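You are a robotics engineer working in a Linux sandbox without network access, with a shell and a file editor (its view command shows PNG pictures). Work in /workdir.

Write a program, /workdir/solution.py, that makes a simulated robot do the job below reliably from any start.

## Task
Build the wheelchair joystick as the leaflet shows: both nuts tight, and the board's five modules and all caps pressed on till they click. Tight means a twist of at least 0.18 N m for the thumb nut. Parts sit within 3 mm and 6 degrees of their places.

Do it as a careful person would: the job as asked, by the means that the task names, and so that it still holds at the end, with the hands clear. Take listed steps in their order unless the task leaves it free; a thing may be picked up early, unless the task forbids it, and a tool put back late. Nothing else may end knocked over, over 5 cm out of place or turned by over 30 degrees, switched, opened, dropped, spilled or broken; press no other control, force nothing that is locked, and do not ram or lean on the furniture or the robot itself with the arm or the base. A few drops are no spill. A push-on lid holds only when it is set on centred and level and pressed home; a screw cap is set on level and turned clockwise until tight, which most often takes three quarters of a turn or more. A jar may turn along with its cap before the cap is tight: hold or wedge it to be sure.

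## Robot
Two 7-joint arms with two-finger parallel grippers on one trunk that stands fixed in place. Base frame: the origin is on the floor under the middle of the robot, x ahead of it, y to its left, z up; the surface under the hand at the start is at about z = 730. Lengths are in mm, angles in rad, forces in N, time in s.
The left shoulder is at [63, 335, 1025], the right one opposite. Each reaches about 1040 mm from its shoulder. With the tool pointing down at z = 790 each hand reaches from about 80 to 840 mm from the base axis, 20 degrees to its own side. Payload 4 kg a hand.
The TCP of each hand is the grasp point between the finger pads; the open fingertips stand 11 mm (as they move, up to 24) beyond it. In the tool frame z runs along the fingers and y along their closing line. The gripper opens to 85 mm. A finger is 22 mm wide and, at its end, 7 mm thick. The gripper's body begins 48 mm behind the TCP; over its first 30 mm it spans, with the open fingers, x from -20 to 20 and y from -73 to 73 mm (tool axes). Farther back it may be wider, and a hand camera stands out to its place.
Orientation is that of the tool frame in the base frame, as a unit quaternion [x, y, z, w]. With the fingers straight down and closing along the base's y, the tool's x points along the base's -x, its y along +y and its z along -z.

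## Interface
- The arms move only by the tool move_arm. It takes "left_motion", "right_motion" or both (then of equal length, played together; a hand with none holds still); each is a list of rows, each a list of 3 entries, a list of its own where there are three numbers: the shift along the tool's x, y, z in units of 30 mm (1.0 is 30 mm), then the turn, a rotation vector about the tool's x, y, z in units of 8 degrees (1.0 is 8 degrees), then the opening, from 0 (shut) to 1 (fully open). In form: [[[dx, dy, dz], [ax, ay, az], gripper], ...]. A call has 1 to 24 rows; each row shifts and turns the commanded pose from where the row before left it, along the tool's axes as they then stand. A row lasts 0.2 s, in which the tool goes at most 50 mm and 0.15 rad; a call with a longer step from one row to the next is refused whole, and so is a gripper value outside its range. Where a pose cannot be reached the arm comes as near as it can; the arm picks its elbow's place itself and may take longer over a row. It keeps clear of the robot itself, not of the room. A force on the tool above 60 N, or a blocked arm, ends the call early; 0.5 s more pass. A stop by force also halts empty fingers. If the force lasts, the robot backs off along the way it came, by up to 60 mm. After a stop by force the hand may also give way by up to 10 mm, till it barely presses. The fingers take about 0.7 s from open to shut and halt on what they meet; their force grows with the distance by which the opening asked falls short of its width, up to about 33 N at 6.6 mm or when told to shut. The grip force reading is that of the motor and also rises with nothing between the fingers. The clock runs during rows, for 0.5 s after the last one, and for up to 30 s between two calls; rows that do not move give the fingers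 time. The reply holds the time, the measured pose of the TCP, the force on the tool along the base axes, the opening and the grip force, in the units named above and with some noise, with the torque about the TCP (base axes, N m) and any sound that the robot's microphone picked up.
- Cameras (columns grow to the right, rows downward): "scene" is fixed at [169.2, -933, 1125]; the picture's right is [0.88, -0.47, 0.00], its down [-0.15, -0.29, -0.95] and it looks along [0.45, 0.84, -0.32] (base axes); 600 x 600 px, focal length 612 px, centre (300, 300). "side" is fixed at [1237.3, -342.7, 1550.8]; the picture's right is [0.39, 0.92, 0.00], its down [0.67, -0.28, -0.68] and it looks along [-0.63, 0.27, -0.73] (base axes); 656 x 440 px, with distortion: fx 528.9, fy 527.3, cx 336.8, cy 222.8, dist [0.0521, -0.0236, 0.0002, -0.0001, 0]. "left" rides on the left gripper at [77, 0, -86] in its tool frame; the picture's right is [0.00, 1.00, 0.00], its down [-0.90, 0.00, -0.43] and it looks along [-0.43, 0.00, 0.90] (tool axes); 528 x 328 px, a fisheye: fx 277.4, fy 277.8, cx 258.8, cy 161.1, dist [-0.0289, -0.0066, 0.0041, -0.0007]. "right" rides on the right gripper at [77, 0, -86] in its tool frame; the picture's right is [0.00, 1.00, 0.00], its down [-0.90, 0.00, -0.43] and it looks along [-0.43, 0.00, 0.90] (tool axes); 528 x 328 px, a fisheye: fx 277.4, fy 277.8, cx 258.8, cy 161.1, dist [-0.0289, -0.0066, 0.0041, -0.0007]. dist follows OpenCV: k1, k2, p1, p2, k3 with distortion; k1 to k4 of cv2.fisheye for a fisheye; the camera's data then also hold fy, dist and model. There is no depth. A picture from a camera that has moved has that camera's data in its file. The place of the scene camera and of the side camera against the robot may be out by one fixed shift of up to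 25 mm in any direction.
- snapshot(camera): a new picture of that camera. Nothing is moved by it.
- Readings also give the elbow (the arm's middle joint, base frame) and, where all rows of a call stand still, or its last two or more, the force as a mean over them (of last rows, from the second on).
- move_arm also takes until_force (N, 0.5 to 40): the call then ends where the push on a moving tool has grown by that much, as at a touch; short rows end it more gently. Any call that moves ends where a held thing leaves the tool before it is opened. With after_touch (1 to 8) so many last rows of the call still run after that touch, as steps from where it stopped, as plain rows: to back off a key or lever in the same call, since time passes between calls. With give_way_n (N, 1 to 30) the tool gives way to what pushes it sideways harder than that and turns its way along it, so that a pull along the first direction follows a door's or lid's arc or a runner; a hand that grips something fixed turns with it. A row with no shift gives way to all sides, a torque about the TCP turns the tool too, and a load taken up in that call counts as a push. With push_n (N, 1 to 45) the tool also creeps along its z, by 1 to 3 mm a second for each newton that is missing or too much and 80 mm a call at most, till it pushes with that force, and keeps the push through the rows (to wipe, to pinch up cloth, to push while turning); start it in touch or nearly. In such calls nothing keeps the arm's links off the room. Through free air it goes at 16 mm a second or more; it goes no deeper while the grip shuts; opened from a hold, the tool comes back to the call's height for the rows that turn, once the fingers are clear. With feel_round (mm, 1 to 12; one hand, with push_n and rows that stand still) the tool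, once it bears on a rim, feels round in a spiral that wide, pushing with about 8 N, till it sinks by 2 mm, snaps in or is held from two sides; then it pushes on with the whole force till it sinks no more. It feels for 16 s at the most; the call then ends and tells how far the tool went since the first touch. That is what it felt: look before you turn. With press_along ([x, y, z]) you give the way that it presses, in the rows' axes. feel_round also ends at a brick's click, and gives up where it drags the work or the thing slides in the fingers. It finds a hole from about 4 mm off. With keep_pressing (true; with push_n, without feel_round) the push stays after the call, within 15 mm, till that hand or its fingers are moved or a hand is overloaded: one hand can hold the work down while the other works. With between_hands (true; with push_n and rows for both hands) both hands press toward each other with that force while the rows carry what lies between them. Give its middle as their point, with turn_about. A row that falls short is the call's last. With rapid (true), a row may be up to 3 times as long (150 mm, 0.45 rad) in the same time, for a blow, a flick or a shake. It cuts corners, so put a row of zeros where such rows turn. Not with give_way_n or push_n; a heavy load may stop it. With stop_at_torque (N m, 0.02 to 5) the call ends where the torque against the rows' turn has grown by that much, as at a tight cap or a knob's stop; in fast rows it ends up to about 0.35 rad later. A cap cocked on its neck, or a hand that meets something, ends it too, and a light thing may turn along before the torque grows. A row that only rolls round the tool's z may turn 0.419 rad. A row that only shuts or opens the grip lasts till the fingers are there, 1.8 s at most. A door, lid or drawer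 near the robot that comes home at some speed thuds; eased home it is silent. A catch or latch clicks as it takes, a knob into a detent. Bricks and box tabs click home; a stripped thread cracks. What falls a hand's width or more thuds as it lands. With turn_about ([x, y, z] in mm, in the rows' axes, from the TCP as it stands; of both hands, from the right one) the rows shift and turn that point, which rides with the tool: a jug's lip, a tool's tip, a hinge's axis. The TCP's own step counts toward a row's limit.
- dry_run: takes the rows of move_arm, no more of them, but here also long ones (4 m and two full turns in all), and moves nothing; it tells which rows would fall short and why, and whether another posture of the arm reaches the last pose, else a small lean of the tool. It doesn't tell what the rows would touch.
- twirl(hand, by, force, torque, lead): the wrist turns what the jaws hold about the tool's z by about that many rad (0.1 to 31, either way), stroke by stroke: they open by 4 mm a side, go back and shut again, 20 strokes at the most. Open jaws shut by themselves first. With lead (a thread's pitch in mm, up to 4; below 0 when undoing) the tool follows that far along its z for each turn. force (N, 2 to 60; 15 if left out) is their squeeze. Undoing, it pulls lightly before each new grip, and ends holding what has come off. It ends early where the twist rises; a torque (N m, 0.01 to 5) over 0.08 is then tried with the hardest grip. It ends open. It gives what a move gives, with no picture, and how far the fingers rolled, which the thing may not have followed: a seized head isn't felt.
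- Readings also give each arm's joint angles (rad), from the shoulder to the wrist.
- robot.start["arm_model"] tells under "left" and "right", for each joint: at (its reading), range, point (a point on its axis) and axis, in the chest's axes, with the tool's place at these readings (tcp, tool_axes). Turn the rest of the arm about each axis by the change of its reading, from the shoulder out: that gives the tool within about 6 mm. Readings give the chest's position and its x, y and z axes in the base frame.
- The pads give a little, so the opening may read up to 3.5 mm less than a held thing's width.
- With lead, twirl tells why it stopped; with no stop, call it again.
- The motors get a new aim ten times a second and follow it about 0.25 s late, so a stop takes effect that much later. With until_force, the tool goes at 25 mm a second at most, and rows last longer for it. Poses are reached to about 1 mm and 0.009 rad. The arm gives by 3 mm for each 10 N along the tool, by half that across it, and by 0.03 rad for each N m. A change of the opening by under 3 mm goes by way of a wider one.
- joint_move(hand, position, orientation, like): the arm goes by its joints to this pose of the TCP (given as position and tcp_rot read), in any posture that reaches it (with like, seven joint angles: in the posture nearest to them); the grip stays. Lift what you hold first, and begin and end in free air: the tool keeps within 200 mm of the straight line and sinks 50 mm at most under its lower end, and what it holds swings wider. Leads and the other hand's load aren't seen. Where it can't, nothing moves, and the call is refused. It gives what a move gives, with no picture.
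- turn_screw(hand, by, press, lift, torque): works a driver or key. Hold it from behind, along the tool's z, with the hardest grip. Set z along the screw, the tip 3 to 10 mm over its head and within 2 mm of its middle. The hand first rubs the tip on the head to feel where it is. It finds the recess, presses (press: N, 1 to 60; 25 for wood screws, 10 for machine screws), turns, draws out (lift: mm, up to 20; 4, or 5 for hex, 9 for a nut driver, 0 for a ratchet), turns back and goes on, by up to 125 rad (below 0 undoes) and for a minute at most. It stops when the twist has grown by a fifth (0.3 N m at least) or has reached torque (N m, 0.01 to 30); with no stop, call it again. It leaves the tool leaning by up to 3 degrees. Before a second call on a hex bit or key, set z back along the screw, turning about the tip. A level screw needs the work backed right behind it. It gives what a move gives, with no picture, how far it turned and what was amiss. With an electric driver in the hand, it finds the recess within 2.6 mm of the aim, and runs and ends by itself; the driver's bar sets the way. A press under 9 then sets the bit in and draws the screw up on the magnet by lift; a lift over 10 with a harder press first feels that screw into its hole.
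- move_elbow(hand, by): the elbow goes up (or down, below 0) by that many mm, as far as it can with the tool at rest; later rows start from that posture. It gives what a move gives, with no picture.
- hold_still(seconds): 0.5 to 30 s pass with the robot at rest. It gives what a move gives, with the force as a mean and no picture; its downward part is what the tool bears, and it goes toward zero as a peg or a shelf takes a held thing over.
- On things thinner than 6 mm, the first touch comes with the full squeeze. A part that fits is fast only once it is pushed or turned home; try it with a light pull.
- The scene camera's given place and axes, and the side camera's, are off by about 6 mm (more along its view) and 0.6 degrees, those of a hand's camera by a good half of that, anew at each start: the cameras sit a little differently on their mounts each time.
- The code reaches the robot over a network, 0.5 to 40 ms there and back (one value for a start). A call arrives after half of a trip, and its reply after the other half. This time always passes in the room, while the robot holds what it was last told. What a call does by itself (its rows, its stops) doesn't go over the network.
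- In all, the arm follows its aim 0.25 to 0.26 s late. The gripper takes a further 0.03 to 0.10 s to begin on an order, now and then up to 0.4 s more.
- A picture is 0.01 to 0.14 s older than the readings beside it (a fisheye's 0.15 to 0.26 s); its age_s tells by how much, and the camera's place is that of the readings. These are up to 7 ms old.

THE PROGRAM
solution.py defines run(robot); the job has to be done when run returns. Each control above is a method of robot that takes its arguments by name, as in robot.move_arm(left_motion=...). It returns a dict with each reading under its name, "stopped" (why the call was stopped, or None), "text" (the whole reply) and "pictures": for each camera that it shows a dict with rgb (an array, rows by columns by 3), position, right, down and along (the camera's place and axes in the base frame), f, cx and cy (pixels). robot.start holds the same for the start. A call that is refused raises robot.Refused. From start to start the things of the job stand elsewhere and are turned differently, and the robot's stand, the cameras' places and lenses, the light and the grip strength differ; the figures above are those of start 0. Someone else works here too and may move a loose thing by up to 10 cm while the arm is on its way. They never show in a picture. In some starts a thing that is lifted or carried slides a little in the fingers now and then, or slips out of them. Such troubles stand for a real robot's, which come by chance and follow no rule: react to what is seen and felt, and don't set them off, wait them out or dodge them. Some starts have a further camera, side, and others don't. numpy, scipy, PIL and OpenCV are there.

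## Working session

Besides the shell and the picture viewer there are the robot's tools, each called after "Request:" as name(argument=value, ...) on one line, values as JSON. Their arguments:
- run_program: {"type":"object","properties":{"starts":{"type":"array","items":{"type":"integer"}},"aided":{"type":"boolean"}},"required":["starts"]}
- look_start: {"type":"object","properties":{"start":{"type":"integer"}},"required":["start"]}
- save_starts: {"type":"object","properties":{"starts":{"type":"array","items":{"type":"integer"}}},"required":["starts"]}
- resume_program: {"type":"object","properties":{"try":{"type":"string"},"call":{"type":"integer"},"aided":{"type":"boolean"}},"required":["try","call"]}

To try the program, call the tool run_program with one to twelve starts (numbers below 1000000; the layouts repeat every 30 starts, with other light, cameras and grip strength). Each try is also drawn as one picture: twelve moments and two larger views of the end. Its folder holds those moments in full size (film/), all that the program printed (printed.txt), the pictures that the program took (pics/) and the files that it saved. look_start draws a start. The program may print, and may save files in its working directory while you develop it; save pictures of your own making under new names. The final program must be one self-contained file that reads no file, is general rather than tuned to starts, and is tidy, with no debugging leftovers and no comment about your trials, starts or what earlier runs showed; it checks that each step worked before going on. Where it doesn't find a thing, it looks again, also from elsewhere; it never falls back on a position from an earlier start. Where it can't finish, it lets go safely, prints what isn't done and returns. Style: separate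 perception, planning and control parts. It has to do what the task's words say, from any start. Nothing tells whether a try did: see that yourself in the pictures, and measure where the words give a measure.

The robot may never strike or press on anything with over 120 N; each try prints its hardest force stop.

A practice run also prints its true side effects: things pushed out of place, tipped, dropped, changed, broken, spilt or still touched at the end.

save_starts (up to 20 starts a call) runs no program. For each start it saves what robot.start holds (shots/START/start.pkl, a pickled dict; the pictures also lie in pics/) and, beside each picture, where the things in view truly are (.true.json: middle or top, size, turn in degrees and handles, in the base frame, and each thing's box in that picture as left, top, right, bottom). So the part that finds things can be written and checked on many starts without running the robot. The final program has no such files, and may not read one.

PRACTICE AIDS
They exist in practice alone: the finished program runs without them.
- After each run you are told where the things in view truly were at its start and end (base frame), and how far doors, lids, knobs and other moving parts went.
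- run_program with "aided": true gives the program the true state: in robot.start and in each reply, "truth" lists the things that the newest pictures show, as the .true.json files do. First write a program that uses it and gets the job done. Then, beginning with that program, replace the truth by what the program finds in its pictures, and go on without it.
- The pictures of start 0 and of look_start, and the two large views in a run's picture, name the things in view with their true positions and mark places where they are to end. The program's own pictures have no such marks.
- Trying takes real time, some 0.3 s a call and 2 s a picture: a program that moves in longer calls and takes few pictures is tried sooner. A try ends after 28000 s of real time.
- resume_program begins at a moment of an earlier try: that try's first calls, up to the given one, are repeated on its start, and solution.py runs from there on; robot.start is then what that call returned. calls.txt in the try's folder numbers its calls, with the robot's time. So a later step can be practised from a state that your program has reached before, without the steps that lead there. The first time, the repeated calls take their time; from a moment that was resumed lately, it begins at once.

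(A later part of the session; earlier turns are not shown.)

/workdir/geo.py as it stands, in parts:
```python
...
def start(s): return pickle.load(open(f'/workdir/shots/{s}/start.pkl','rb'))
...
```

View /workdir/tmp/a.png

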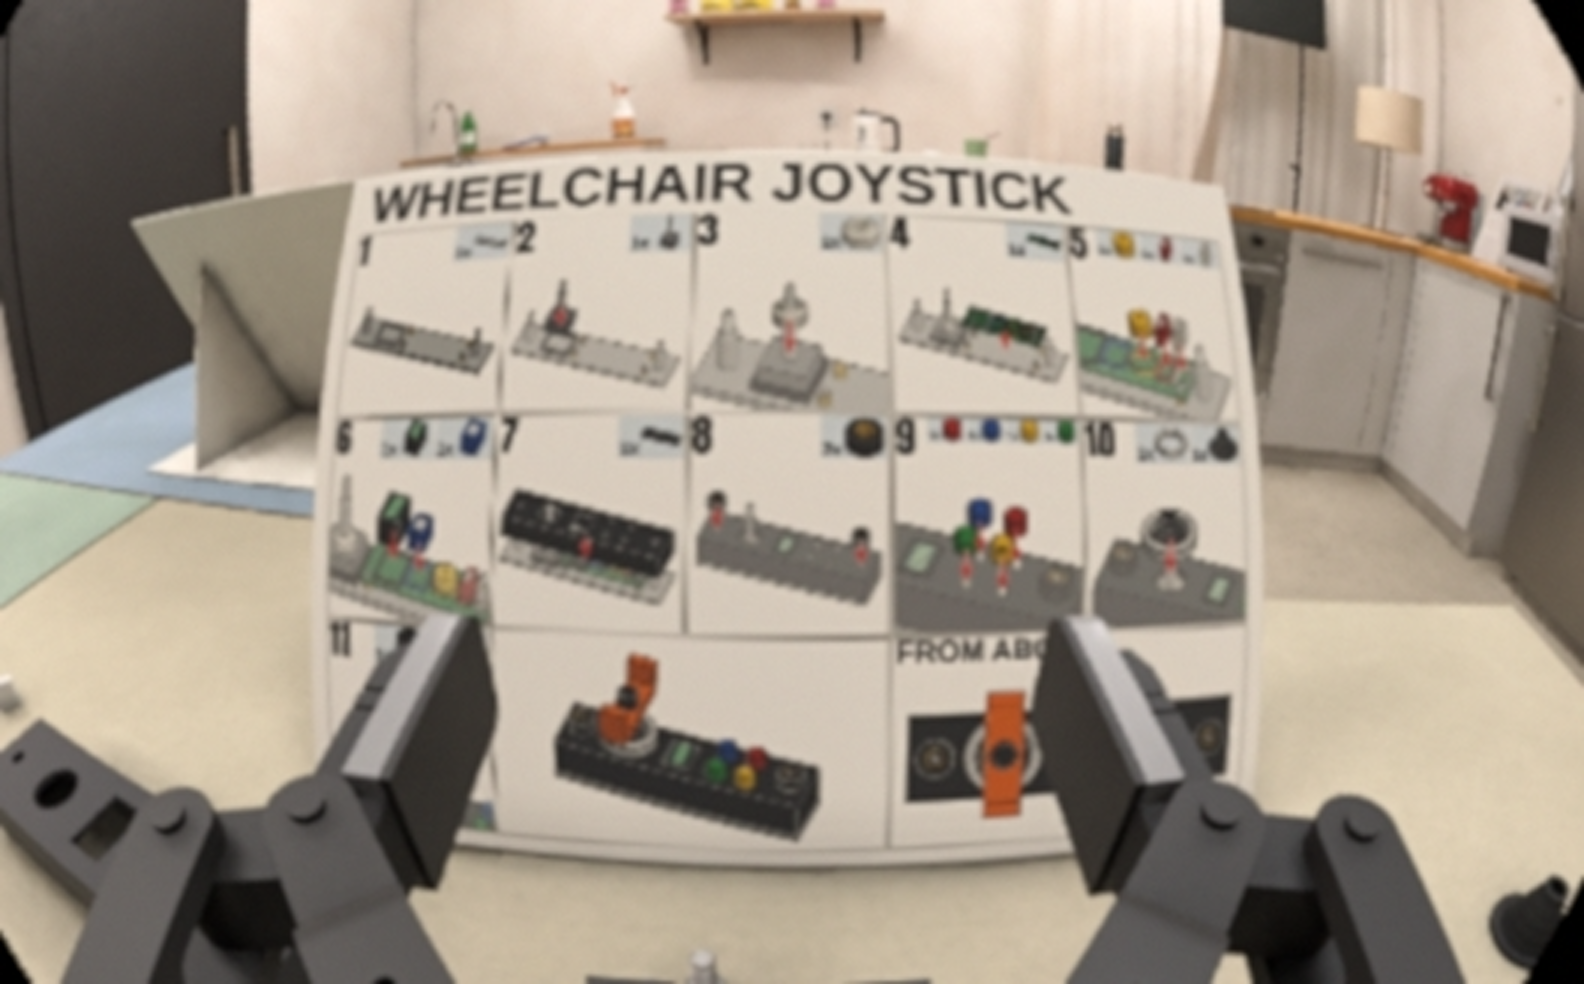

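View /workdir/tmp/b.png

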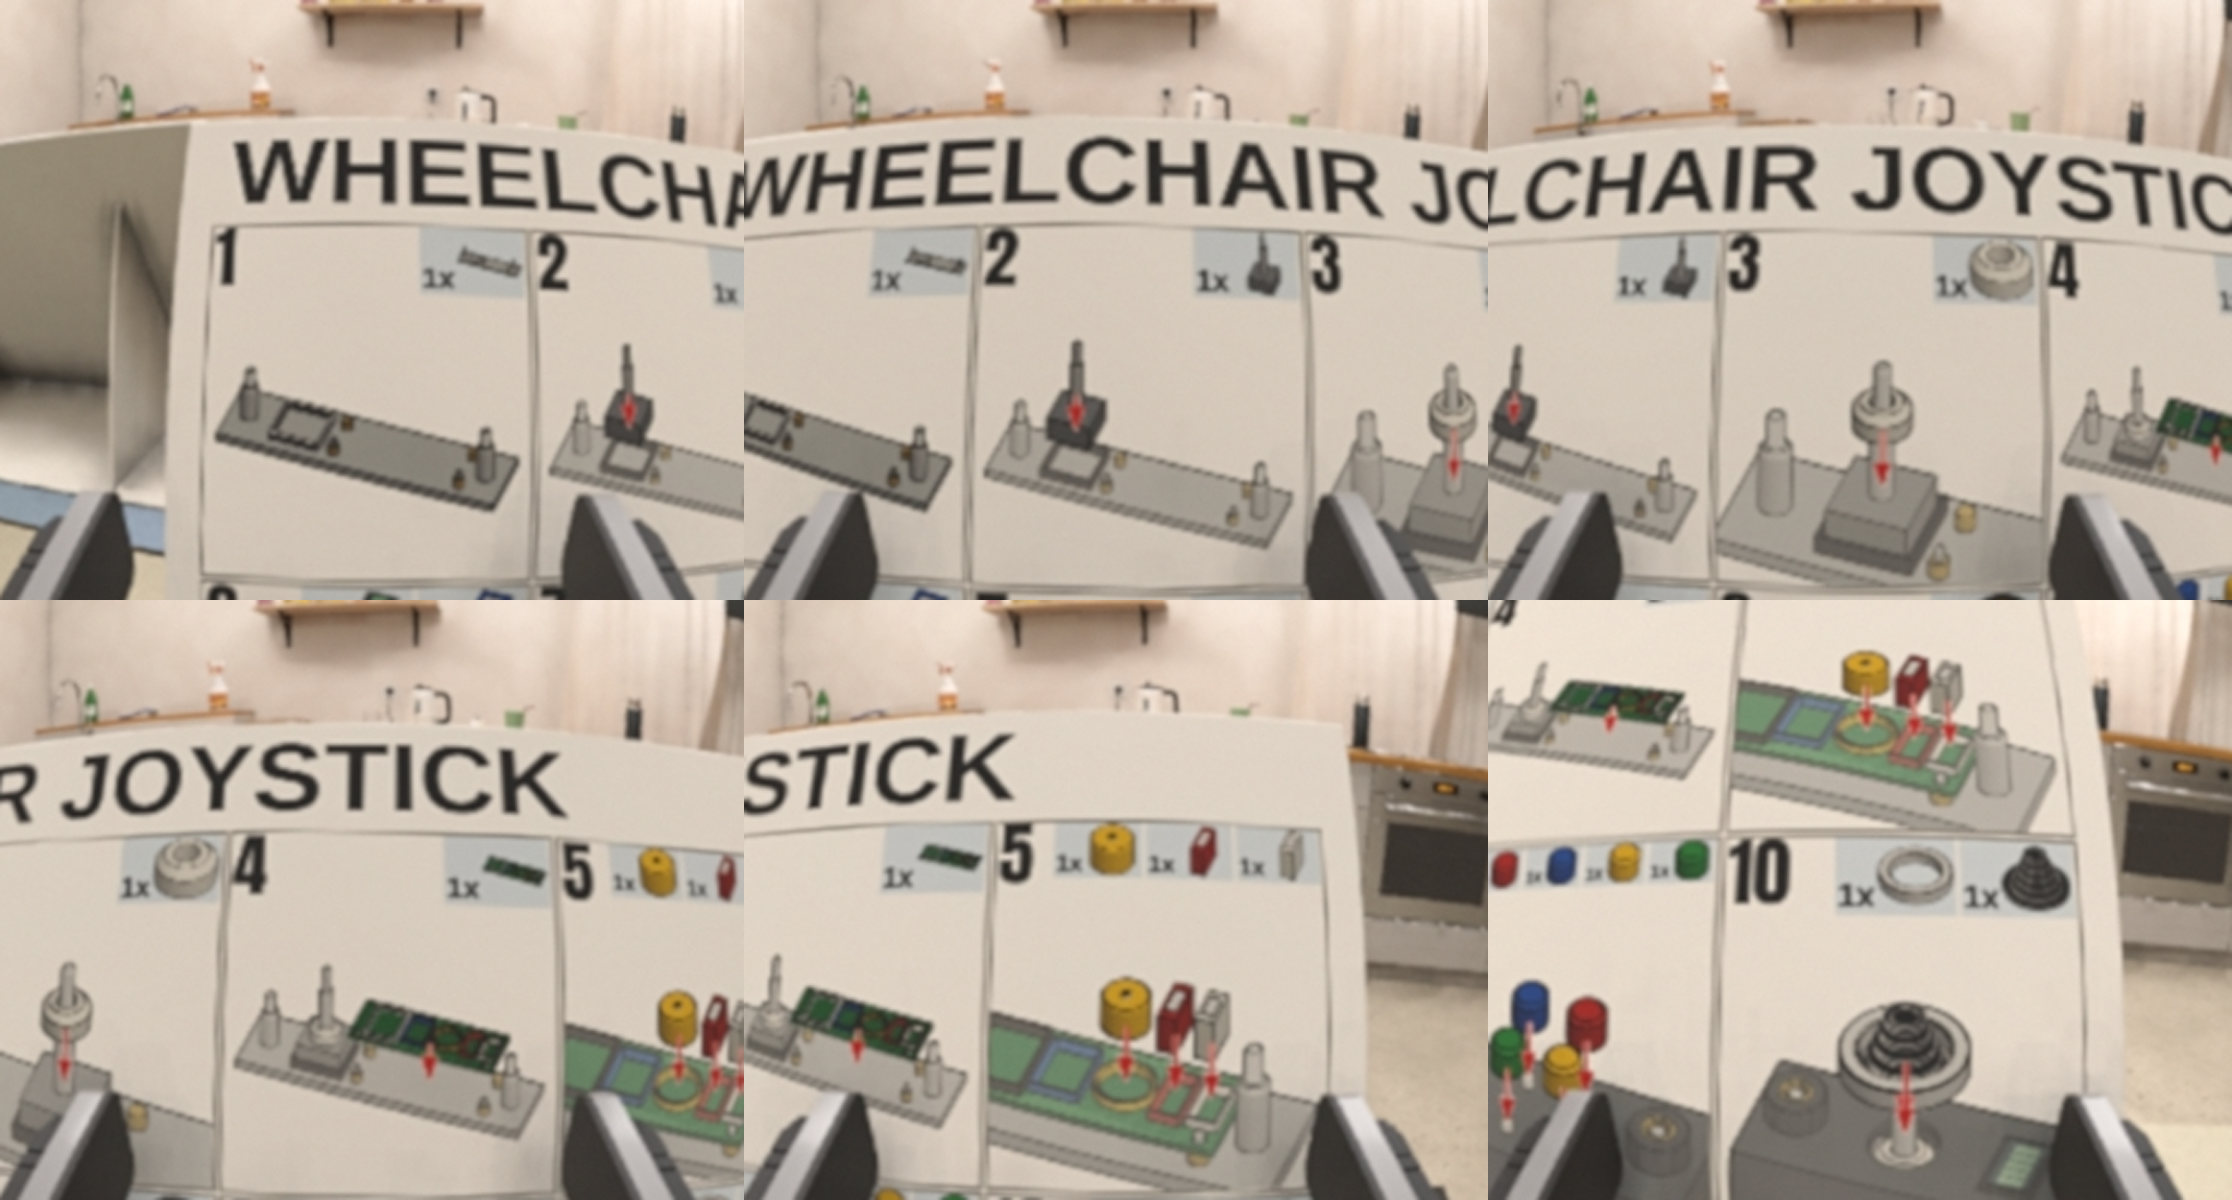

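View /workdir/tmp/c.png

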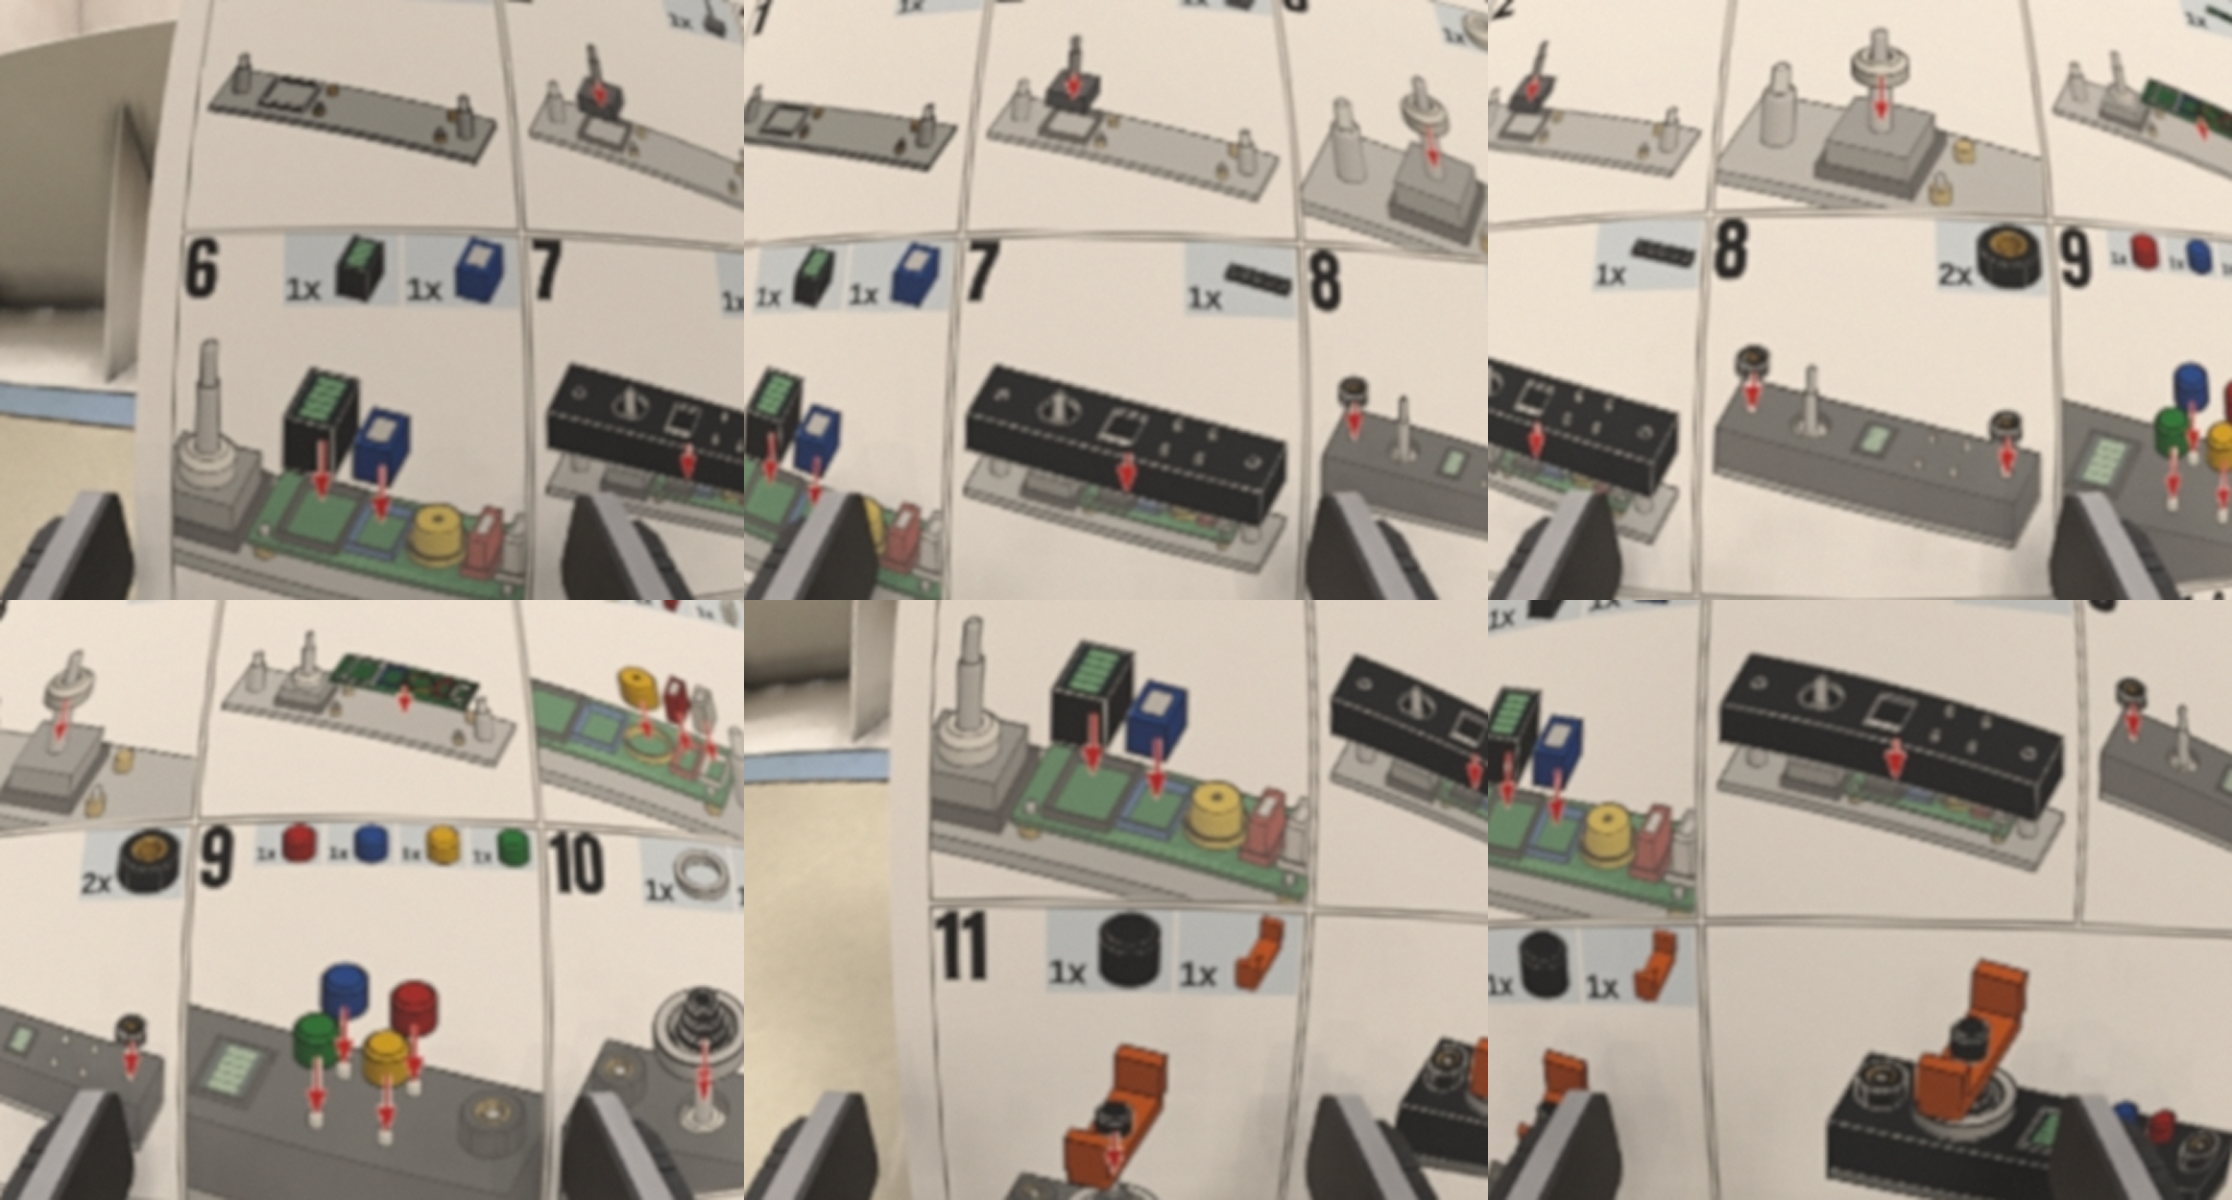

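```bash
cd /workdir; python3 -c "
from geo import *
ims=[cv2.resize(cv2.imread(f'shots/{s}/pics/000_right.png'),(396,246),interpolation=cv2.INTER_AREA) for s in range(30)]
cv2.imwrite('tmp/a.png',np.vstack([np.hstack(ims[i*5:i*5+5]) for i in range(6)]))
for s in range(30):
    d=start(s)['pictures']
    o=[]
    for h in ('left','right'):
        p=d[h]; g=cv2.cvtColor(p['rgb'],cv2.COLOR_RGB2GRAY).astype(np.float32)
        a=np.hypot(cv2.Sobel(g,5,1,0),cv2.Sobel(g,5,0,1)); b=cv2.GaussianBlur(g,(0,0),2); b=np.hypot(cv2.Sobel(b,5,1,0),cv2.Sobel(b,5,0,1))
        st=start(s)
        o.append((round(float(np.percentile(a,99.5)/np.percentile(b,99.5)),2),p['f'],p['cx'],p['cy'],p['rgb'].shape[:2],(p['position']-np.array(st[h+'_position'])).round().tolist(),p['along'].round(2).tolist()))
    print(s,o[0],o[1][0:2], d['scene']['position'].round())
"
```

```text
0 (2.58, 277.4, 258.8, 161.1, (328, 528), [-76.0, 1.0, 86.0], [0.43, 0.0, -0.9]) (1.97, 277.4) [ 169. -933. 1125.]
1 (2.76, 277.4, 258.8, 161.1, (328, 528), [-77.0, 1.0, 86.0], [0.43, -0.0, -0.9]) (2.15, 277.4) [   89. -1244.  1100.]
2 (2.18, 277.4, 258.8, 161.1, (328, 528), [-78.0, 0.0, 86.0], [0.43, -0.0, -0.9]) (1.99, 277.4) [ 240.   12. 1832.]
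3 (2.17, 277.4, 258.8, 161.1, (328, 528), [-76.0, -0.0, 86.0], [0.43, 0.0, -0.9]) (1.89, 277.4) [ 390. -385. 1787.]
4 (2.09, 277.4, 258.8, 161.1, (328, 528), [-76.0, 0.0, 86.0], [0.43, 0.0, -0.9]) (2.03, 277.4) [   26. -1002.  1307.]
5 (2.24, 277.4, 258.8, 161.1, (328, 528), [-77.0, 1.0, 86.0], [0.43, -0.0, -0.9]) (2.7, 277.4) [ 219.  765. 1408.]
6 (1.82, 277.4, 258.8, 161.1, (328, 528), [-77.0, 0.0, 86.0], [0.43, -0.0, -0.9]) (2.19, 277.4) [ 218.  -52. 1823.]
7 (1.77, 277.4, 258.8, 161.1, (328, 528), [-77.0, -0.0, 86.0], [0.43, 0.0, -0.9]) (2.55, 277.4) [ 228.  996. 1670.]
8 (1.85, 277.4, 258.8, 161.1, (328, 528), [-76.0, 1.0, 86.0], [0.43, -0.0, -0.9]) (1.78, 277.4) [  85.  691. 1416.]
9 (2.63, 277.4, 258.8, 161.1, (328, 528), [-76.0, 0.0, 86.0], [0.43, -0.0, -0.9]) (2.54, 277.4) [ 283. -880. 1090.]
10 (1.91, 277.4, 258.8, 161.1, (328, 528), [-78.0, 0.0, 86.0], [0.43, -0.0, -0.9]) (2.52, 277.4) [1149.  584. 1891.]
11 (2.37, 277.4, 258.8, 161.1, (328, 528), [-77.0, 1.0, 86.0], [0.43, -0.0, -0.9]) (2.02, 277.4) [  -8. -124. 2152.]
12 (2.21, 277.4, 258.8, 161.1, (328, 528), [-76.0, 0.0, 86.0], [0.43, -0.0, -0.9]) (1.95, 277.4) [ 121.  850. 1232.]
13 (2.38, 277.4, 258.8, 161.1, (328, 528), [-76.0, 0.0, 86.0], [0.43, -0.0, -0.9]) (2.59, 277.4) [  65.  120. 1772.]
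14 (2.3, 277.4, 258.8, 161.1, (328, 528), [-76.0, 1.0, 86.0], [0.43, -0.0, -0.9]) (2.24, 277.4) [  79. -304. 2108.]
15 (2.84, 277.4, 258.8, 161.1, (328, 528), [-77.0, 1.0, 86.0], [0.43, -0.0, -0.9]) (2.12, 277.4) [ 351.  674. 1354.]
16 (2.42, 277.4, 258.8, 161.1, (328, 528), [-77.0, 1.0, 86.0], [0.43, -0.0, -0.9]) (2.29, 277.4) [  40.  114. 1810.]
17 (2.41, 277.4, 258.8, 161.1, (328, 528), [-77.0, 0.0, 86.0], [0.43, -0.0, -0.9]) (2.4, 277.4) [ 478.  645. 1406.]
18 (2.36, 277.4, 258.8, 161.1, (328, 528), [-77.0, -1.0, 86.0], [0.43, -0.0, -0.9]) (2.36, 277.4) [ 231.  574. 1562.]
19 (2.43, 277.4, 258.8, 161.1, (328, 528), [-78.0, -0.0, 86.0], [0.43, 0.0, -0.9]) (2.02, 277.4) [ 141.  868. 1252.]
20 (2.23, 277.4, 258.8, 161.1, (328, 528), [-77.0, 1.0, 86.0], [0.43, 0.0, -0.9]) (2.65, 277.4) [ 934. -678. 1453.]
21 (2.2, 277.4, 258.8, 161.1, (328, 528), [-77.0, 0.0, 86.0], [0.43, -0.0, -0.9]) (2.0, 277.4) [ 350.  748. 1560.]
22 (2.43, 277.4, 258.8, 161.1, (328, 528), [-77.0, 1.0, 86.0], [0.43, -0.0, -0.9]) (1.97, 277.4) [ 865. -454. 2085.]
23 (2.49, 277.4, 258.8, 161.1, (328, 528), [-77.0, -0.0, 86.0], [0.43, -0.0, -0.9]) (2.37, 277.4) [ 279.  656. 1551.]
24 (2.04, 277.4, 258.8, 161.1, (328, 528), [-76.0, 0.0, 86.0], [0.43, -0.0, -0.9]) (2.34, 277.4) [ 192.  799. 1487.]
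25 (2.25, 277.4, 258.8, 161.1, (328, 528), [-77.0, 1.0, 86.0], [0.43, -0.0, -0.9]) (2.11, 277.4) [ 710. -590. 1509.]
26 (1.88, 277.4, 258.8, 161.1, (328, 528), [-78.0, 0.0, 86.0], [0.43, -0.0, -0.9]) (2.32, 277.4) [ 934. -291. 2065.]
27 (2.05, 277.4, 258.8, 161.1, (328, 528), [-77.0, 1.0, 86.0], [0.43, 0.0, -0.9]) (2.42, 277.4) [1084. -372. 1636.]
28 (2.07, 277.4, 258.8, 161.1, (328, 528), [-77.0, 1.0, 86.0], [0.43, 0.0, -0.9]) (1.89, 277.4) [ 233.   15. 1798.]
29 (2.39, 277.4, 258.8, 161.1, (328, 528), [-76.0, -1.0, 86.0], [0.43, -0.0, -0.9]) (2.26, 277.4) [ 801.  -19. 1792.]
```

View /workdir/tmp/a.png

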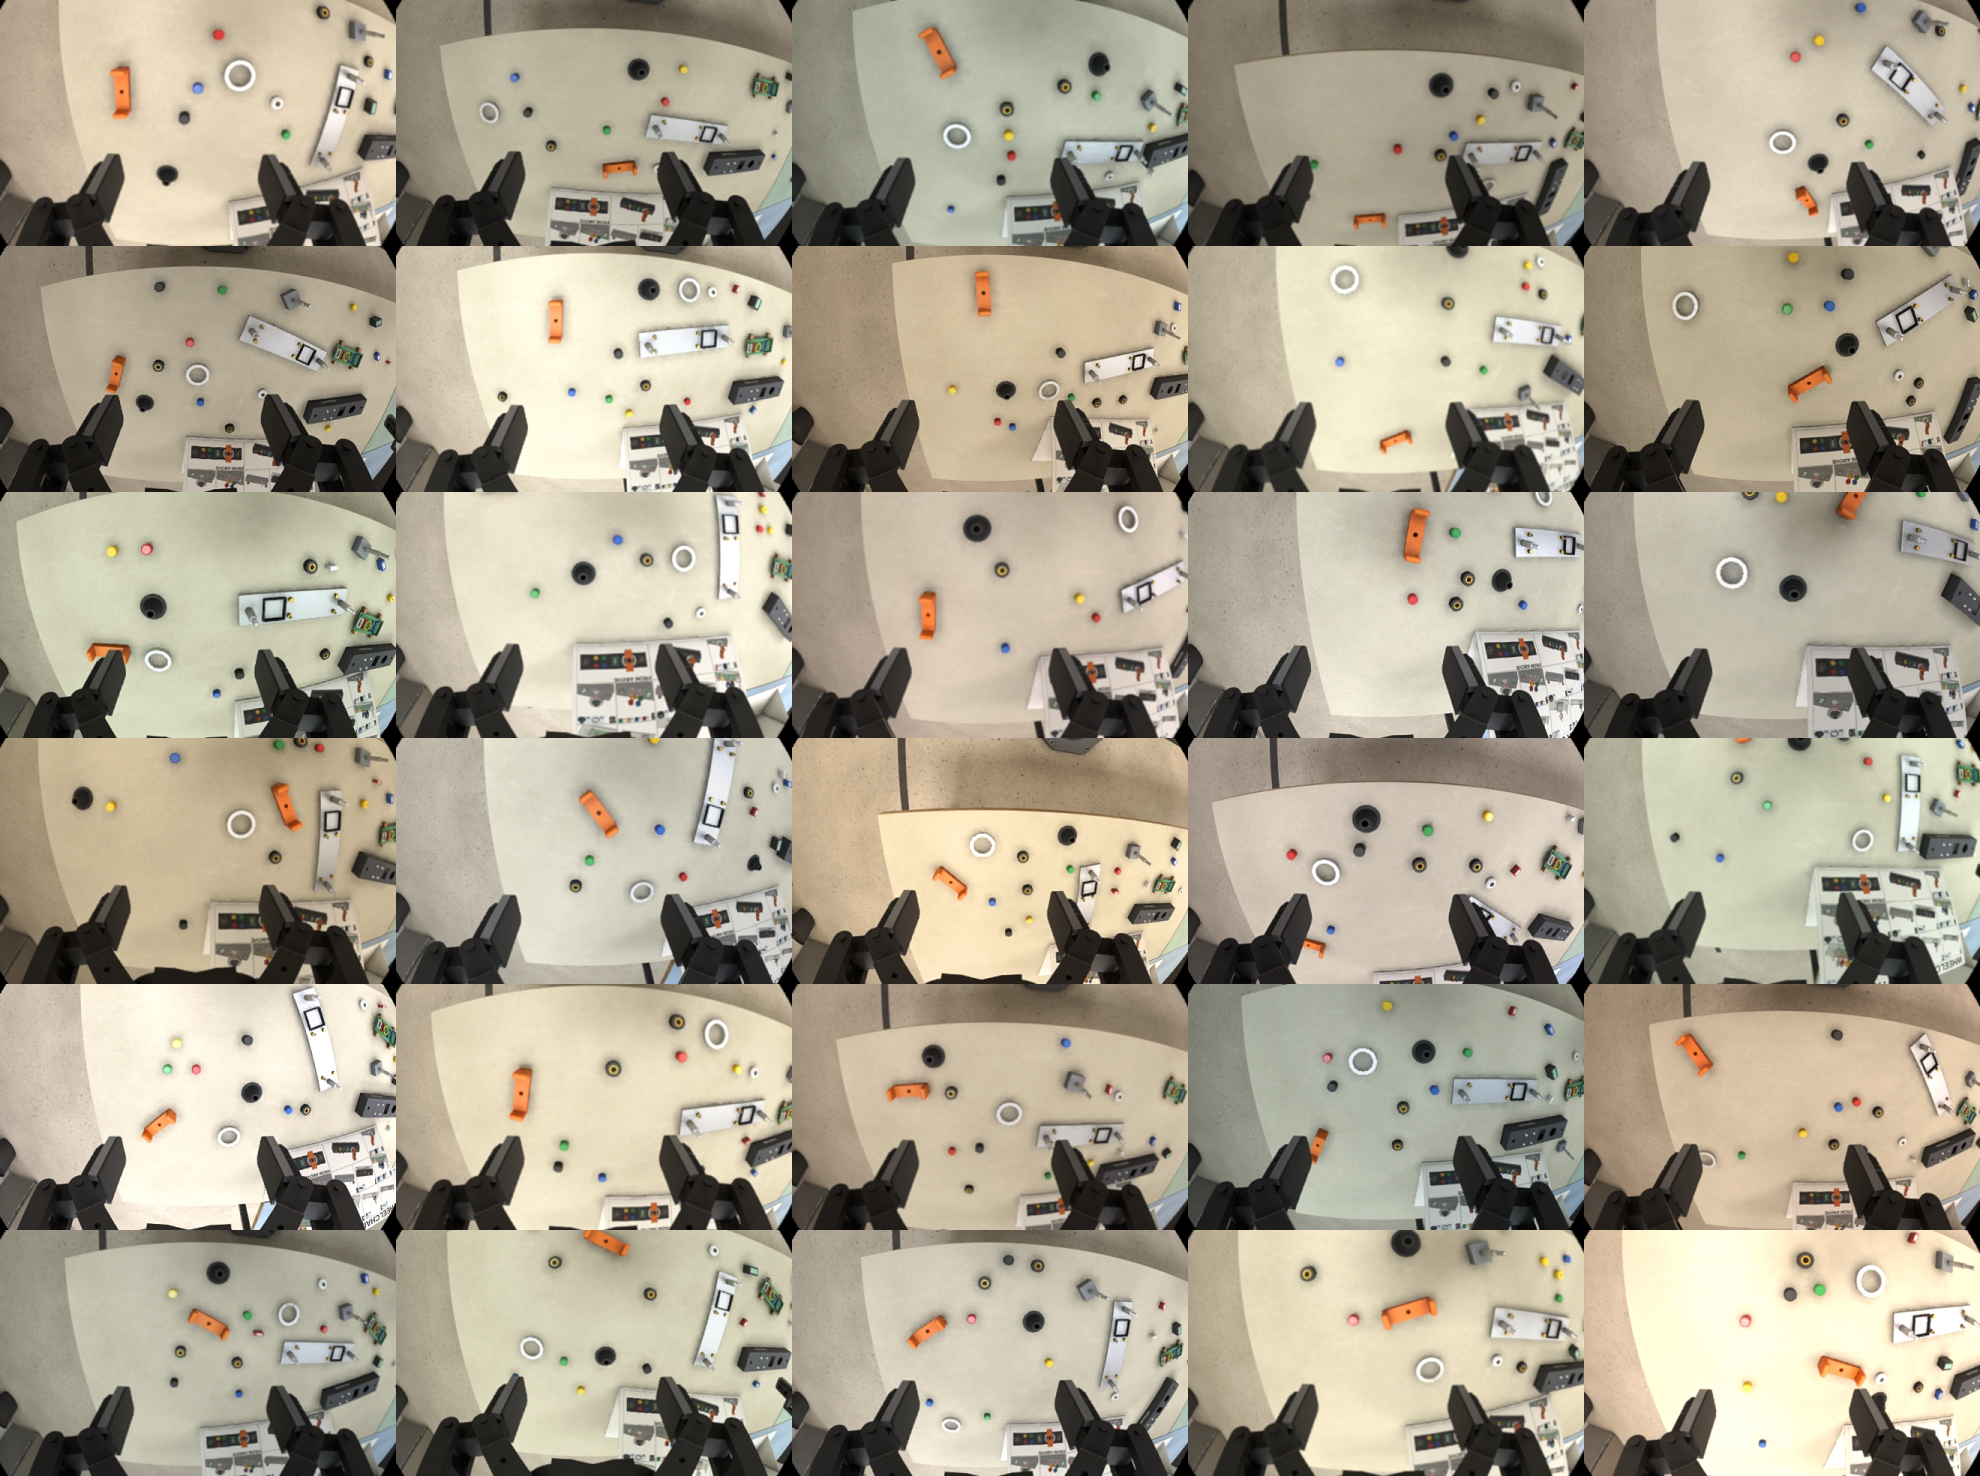

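```bash
cd /workdir; cat > exlib.py <<'EOF'
import numpy as np, cv2, pickle, time, math
from scipy.spatial.transform import Rotation as Rot
def rz(a):
    c,s=math.cos(a),math.sin(a); return np.array([[c,-s,0],[s,c,0],[0,0,1]])
def down(yaw): return rz(yaw)@np.diag([-1.,1,-1])
def wrap(a): return (a+np.pi)%(2*np.pi)-np.pi
SH={'left':np.array([63,335,1025.]),'right':np.array([63,-335,1025.])}
def split(R):
    z=R[:,2]; ax=np.cross([0,0,-1.],z); s=np.linalg.norm(ax); a=math.atan2(s,-z[2])
    t=ax/s*a if s>1e-9 else np.zeros(3)
    Q=Rot.from_rotvec(-t).as_matrix()@R
    return t,math.atan2(-Q[1,0],-Q[0,0])
def join(t,yaw): return Rot.from_rotvec(t).as_matrix()@down(yaw)
class Arm:
    def __init__(s,robot,hand,st):
        s.r=robot; s.h=hand; s.st=st; s.g=1.0; s.sync()
    def sync(s): s.cp,s.cR=s.p,s.R
    @property
    def p(s): return np.array(s.st['last'][s.h+'_position'],float)
    @property
    def R(s): return Rot.from_quat(s.st['last'][s.h+'_tcp_rot']).as_matrix()
    @property
    def q(s): return np.array(s.st['last'][s.h+'_joint angles'])
    def az(s,p,R):
        w=p-310*R[:,2]-SH[s.h]; return math.atan2(w[1],w[0])
    def psi(s,p,R): return (split(R)[1]-s.az(p,R))%(2*np.pi)
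    def psi_now(s): return np.pi-s.q[6] if s.h=='left' else np.pi+s.q[6]
    def rows(s,p,R,g=None,step=45,turn=0.14,hold=0):
        if g is not None: s.g=g
        p0,R0=s.cp,s.cR
        if R is None: R=R0
        t0,y0=split(R0);t1,y1=split(R)
        dy=wrap(y1-y0); want=s.psi(p,R)-s.psi_now()+s.az(p,R)-s.az(p0,R0)
        dy+=2*np.pi*round((want-dy)/(2*np.pi))
        n=max(1,int(math.ceil(max(np.linalg.norm(p-p0)/step,(abs(dy)+np.linalg.norm(t1-t0))/turn))))
        out=[];Rk=R0
        for k in range(1,n+1):
            Rn=join(t0+(t1-t0)*k/n,y0+dy*k/n)
            out.append([list(Rk.T@(p-p0)/n/30),list(np.degrees(Rot.from_matrix(Rk.T@Rn).as_rotvec())/8),s.g])
            Rk=Rn
        s.cp,s.cR=p,R
        return out+[[[0,0,0],[0,0,0],s.g]]*hold
    def run(s,rows,**kw):
        for i in range(0,len(rows),24):
            r=s.r.move_arm(**{s.h+'_motion':[[[float(x) for x in a],[float(x) for x in b],float(c)] for a,b,c in rows[i:i+24]]},**kw)
            s.st['last']=r
            if r['stopped']: print('STOP',r['stopped']); s.sync(); break
        return r
    def go(s,p,R=None,g=None,step=45,hold=0,**kw):
        return s.run(s.rows(np.array(p,float),R,g,step,hold=hold),**kw)
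    def err(s):
        return (s.p-s.cp).round(1),np.degrees(Rot.from_matrix(s.R@s.cR.T).as_rotvec()).round(2)
    def snap(s):
        r=s.r.snapshot(camera=s.h); c=r['pictures'][s.h]
        if s.h+'_position' in r: s.st['last']=r
        c=dict(c); c['tcp']=s.p; c['R']=s.R; c['hand']=s.h; c['width']=s.st['last'][s.h+'_gripper_width']; return c
CAM_P=np.array([77,0,-86.]); CAM_ALONG=np.array([-0.4286,0,0.9035]); CAM_R=np.array([[0,1,0],[-0.9035,0,-0.4286],CAM_ALONG]).T
def cam_pose(target,along,downv,dist):
    along=np.array(along,float);along/=np.linalg.norm(along)
    d=np.array(downv,float);d-=along*(d@along);d/=np.linalg.norm(d)
    Rc=np.c_[np.cross(d,along),d,along]
    R=Rc@CAM_R.T
    R=Rot.from_matrix(R).as_matrix()
    return np.array(target)-along*dist-R@CAM_P,R
EOF
cat exlib.py > solution.py; cat >> solution.py <<'EOF'
def run(robot):
    st={'last':robot.start}
    L=Arm(robot,'left',st);Rr=Arm(robot,'right',st)
    print(robot.start['truth'][:2])
    for A in (L,Rr):
        for d in ([30,0,0],[0,-60,0],[0,0,-100],[2,0,0],[0,0.5,0]):
            A.go(A.cp+d); print(d,A.err()); A.go(A.cp); print('   ',A.err()); A.go(A.cp,hold=3); print('   ',A.err())
    r=robot.snapshot(camera='left'); print(r['text'],list(r))
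EOF
```

```text
(no output)
```

Request:
run_program(starts=[9], aided=true)

```text
start 9: the program ran to its end; ended at 30 s after 31 calls; force stops 0; side effects: none; picture: runs/004_start9/film.png
truly, at the start (base frame, mm): joystick base middle [450.0, 65.0, 760.0], turned 124.0 degrees; stick unit middle [312.0, 72.0, 777.0], turned 59.0 degrees; centring cone middle [607.0, 34.0, 736.0], turned -77.0 degrees; stick gaiter middle [543.0, -102.0, 745.0], turned 92.0 degrees; gaiter ring middle [464.0, -405.0, 735.0], turned -86.0 degrees; goalpost handle middle [620.0, -174.0, 748.0], turned 34.0 degrees; circuit board middle [392.0, 374.0, 748.0], turned -68.0 degrees; joystick cover middle [743.0, 373.0, 752.0], turned -176.0 degrees; handle cap middle [409.0, -116.0, 739.0], turned 90.0 degrees; plug-in fuse middle [466.0, 520.0, 739.0], turned 56.0 degrees; radio module middle [363.0, 206.0, 740.0], turned 112.0 degrees; buzzer middle [305.0, 306.0, 738.0], turned 21.0 degrees; relay middle [385.0, 247.0, 739.0], turned -138.0 degrees; display middle [437.0, 242.0, 744.0], turned -39.0 degrees; thumb nut middle [680.0, 99.0, 737.0], turned -58.0 degrees; thumb nut middle [629.0, 105.0, 737.0], turned 161.0 degrees
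truly, at the end (base frame, mm): joystick base middle [450.0, 65.0, 760.0], turned 124.0 degrees; stick unit middle [312.0, 72.0, 777.0], turned 59.0 degrees; centring cone middle [607.0, 34.0, 736.0], turned -77.0 degrees; stick gaiter middle [543.0, -102.0, 745.0], turned 92.0 degrees; gaiter ring middle [464.0, -405.0, 735.0], turned -86.0 degrees; goalpost handle middle [620.0, -174.0, 748.0], turned 34.0 degrees; circuit board middle [392.0, 374.0, 748.0], turned -68.0 degrees; joystick cover middle [743.0, 373.0, 752.0], turned -176.0 degrees; handle cap middle [409.0, -116.0, 739.0], turned 90.0 degrees; plug-in fuse middle [466.0, 520.0, 739.0], turned 56.0 degrees; radio module middle [363.0, 206.0, 740.0], turned 112.0 degrees; buzzer middle [305.0, 306.0, 738.0], turned 21.0 degrees; relay middle [385.0, 247.0, 739.0], turned -138.0 degrees; display middle [437.0, 242.0, 744.0], turned -39.0 degrees; thumb nut middle [680.0, 99.0, 737.0], turned -58.0 degrees; thumb nut middle [629.0, 105.0, 737.0], turned 161.0 degrees
[{'name': 'joystick base', 'centre': [450.0, 65.0, 760.0], 'size': [240.0, 60.0, 61.0], 'yaw': 124.0, 'tilt': 0, 'foot_top_z': [730.0, 791.0]}, {'name': 'stick unit', 'centre': [312.0, 72.0, 777.0], 'size': [36.0, 36.0, 94.0], 'yaw': 59.0, 'tilt': 0, 'foot_top_z': [730.0, 824.0]}]
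[30, 0, 0] (array([-0.5,  0.4,  0.4]), array([ 0.  ,  0.11, -0.11]))
    (array([-0.6,  0.5,  0.3]), array([0., 0., 0.]))
    (array([-0.7,  0.5,  0.3]), array([ 0.  ,  0.  , -0.11]))
[0, -60, 0] (array([-1.2,  0.6,  0.5]), array([0.23, 0.11, 0.  ]))
    (array([-1.4,  1. ,  0.6]), array([ 0.  ,  0.  , -0.11]))
    (array([-1.4,  1. ,  0.6]), array([ 0.  ,  0.  , -0.11]))
[0, 0, -100] (array([-0.5, -0.5, -0.3]), array([ 0.11,  0.  , -0.11]))
    (array([-0.7, -0.4,  0.1]), array([ 0.  ,  0.  , -0.11]))
    (array([-0.7, -0.4,  0.1]), array([ 0.  ,  0.  , -0.11]))
[2, 0, 0] (array([-0.8, -0.9,  0.3]), array([ 0.  ,  0.  , -0.11]))
    (array([-0.8, -0.9,  0.3]), array([ 0.  ,  0.  , -0.11]))
    (array([-0.8, -0.9,  0.3]), array([ 0.  ,  0.  , -0.11]))
[0, 0.5, 0] (array([-0.4, -0. ,  0.3]), array([0., 0., 0.]))
    (array([-0.4, -0.1,  0.4]), array([ 0.  ,  0.  , -0.11]))
    (array([-0.4, -0.1,  0.3]), array([0., 0., 0.]))
[30, 0, 0] (array([ 1. , -0.1,  0. ]), array([0.11, 0.23, 0.  ]))
    (array([ 0.6, -0.4,  0. ]), array([0., 0., 0.]))
    (array([ 0.6, -0.4,  0. ]), array([0., 0., 0.]))
[0, -60, 0] (array([ 0. , -1.8, -1.2]), array([ 0.11, -0.  ,  0.  ]))
    (array([ 0.1, -1.5, -1.2]), array([0., 0., 0.]))
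    (array([ 0.1, -1.5, -1.2]), array([0., 0., 0.]))
[0, 0, -100] (array([ 0. ,  0.6, -1.1]), array([ 0.  ,  0.11, -0.  ]))
    (array([ 0. ,  0.1, -0.8]), array([0., 0., 0.]))
    (array([ 0.1,  0.2, -0.8]), array([0., 0., 0.]))
[2, 0, 0] (array([-0.3, -0.1, -0.3]), array([0., 0., 0.]))
    (array([-0.3, -0.1, -0.4]), array([0., 0., 0.]))
    (array([-0.3, -0.1, -0.4]), array([0., 0., 0.]))
[0, 0.5, 0] (array([-0.3, -0.6, -0.4]), array([0., 0., 0.]))
    (array([-0.3, -0.6, -0.4]), array([0., 0., 0.]))
    (array([-0.3, -0.6, -0.4]), array([0., 0., 0.]))
taken ['stopped', 'text', 'taken', 'truth', 'pictures']
```

```bash
cd /workdir; cat $(ls -d runs/* | tail -1)/printed.txt | cut -c1-400 | head -60
```

```text
[{'name': 'joystick base', 'centre': [450.0, 65.0, 760.0], 'size': [240.0, 60.0, 61.0], 'yaw': 124.0, 'tilt': 0, 'foot_top_z': [730.0, 791.0]}, {'name': 'stick unit', 'centre': [312.0, 72.0, 777.0], 'size': [36.0, 36.0, 94.0], 'yaw': 59.0, 'tilt': 0, 'foot_top_z': [730.0, 824.0]}]
[30, 0, 0] (array([-0.5,  0.4,  0.4]), array([ 0.  ,  0.11, -0.11]))
    (array([-0.6,  0.5,  0.3]), array([0., 0., 0.]))
    (array([-0.7,  0.5,  0.3]), array([ 0.  ,  0.  , -0.11]))
[0, -60, 0] (array([-1.2,  0.6,  0.5]), array([0.23, 0.11, 0.  ]))
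    (array([-1.4,  1. ,  0.6]), array([ 0.  ,  0.  , -0.11]))
    (array([-1.4,  1. ,  0.6]), array([ 0.  ,  0.  , -0.11]))
[0, 0, -100] (array([-0.5, -0.5, -0.3]), array([ 0.11,  0.  , -0.11]))
    (array([-0.7, -0.4,  0.1]), array([ 0.  ,  0.  , -0.11]))
    (array([-0.7, -0.4,  0.1]), array([ 0.  ,  0.  , -0.11]))
[2, 0, 0] (array([-0.8, -0.9,  0.3]), array([ 0.  ,  0.  , -0.11]))
    (array([-0.8, -0.9,  0.3]), array([ 0.  ,  0.  , -0.11]))
    (array([-0.8, -0.9,  0.3]), array([ 0.  ,  0.  , -0.11]))
[0, 0.5, 0] (array([-0.4, -0. ,  0.3]), array([0., 0., 0.]))
    (array([-0.4, -0.1,  0.4]), array([ 0.  ,  0.  , -0.11]))
    (array([-0.4, -0.1,  0.3]), array([0., 0., 0.]))
[30, 0, 0] (array([ 1. , -0.1,  0. ]), array([0.11, 0.23, 0.  ]))
    (array([ 0.6, -0.4,  0. ]), array([0., 0., 0.]))
    (array([ 0.6, -0.4,  0. ]), array([0., 0., 0.]))
[0, -60, 0] (array([ 0. , -1.8, -1.2]), array([ 0.11, -0.  ,  0.  ]))
    (array([ 0.1, -1.5, -1.2]), array([0., 0., 0.]))
    (array([ 0.1, -1.5, -1.2]), array([0., 0., 0.]))
[0, 0, -100] (array([ 0. ,  0.6, -1.1]), array([ 0.  ,  0.11, -0.  ]))
    (array([ 0. ,  0.1, -0.8]), array([0., 0., 0.]))
    (array([ 0.1,  0.2, -0.8]), array([0., 0., 0.]))
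[2, 0, 0] (array([-0.3, -0.1, -0.3]), array([0., 0., 0.]))
    (array([-0.3, -0.1, -0.4]), array([0., 0., 0.]))
    (array([-0.3, -0.1, -0.4]), array([0., 0., 0.]))
[0, 0.5, 0] (array([-0.3, -0.6, -0.4]), array([0., 0., 0.]))
    (array([-0.3, -0.6, -0.4]), array([0., 0., 0.]))
    (array([-0.3, -0.6, -0.4]), array([0., 0., 0.]))
taken ['stopped', 'text', 'taken', 'truth', 'pictures']
```

```bash
cd /workdir; cat exlib.py > solution.py; cat >> solution.py <<'EOF'
def run(robot):
    st={'last':robot.start}
    L=Arm(robot,'left',st);Rr=Arm(robot,'right',st)
    A=Rr
    A.go([500,-200,900],down(np.pi/2),hold=2); print(A.err(),A.q)
    def t(d,**k):
        A.go(A.cp+d,hold=1,**k); print(d,*A.err())
    for i in range(6): t([0.3,0,0])
    for i in range(6): t([-0.3,0,0])
    for i in range(4): t([0,0.3,0])
    for i in range(4): t([0,-0.3,0])
    for i in range(3): t([0,0,-10]); t([0,0,10])
    for i in range(4): t([0,0,-3])
    for i in range(3): t([40,0,0]); t([-40,0,0])
    for i in range(3): t([0,0,-5],until_force=3)
    for i in range(3): t([0,0,0.05])
    for i in range(3): t([0,0,0],g=0.3*i)
EOF
```

```text
(no output)
```

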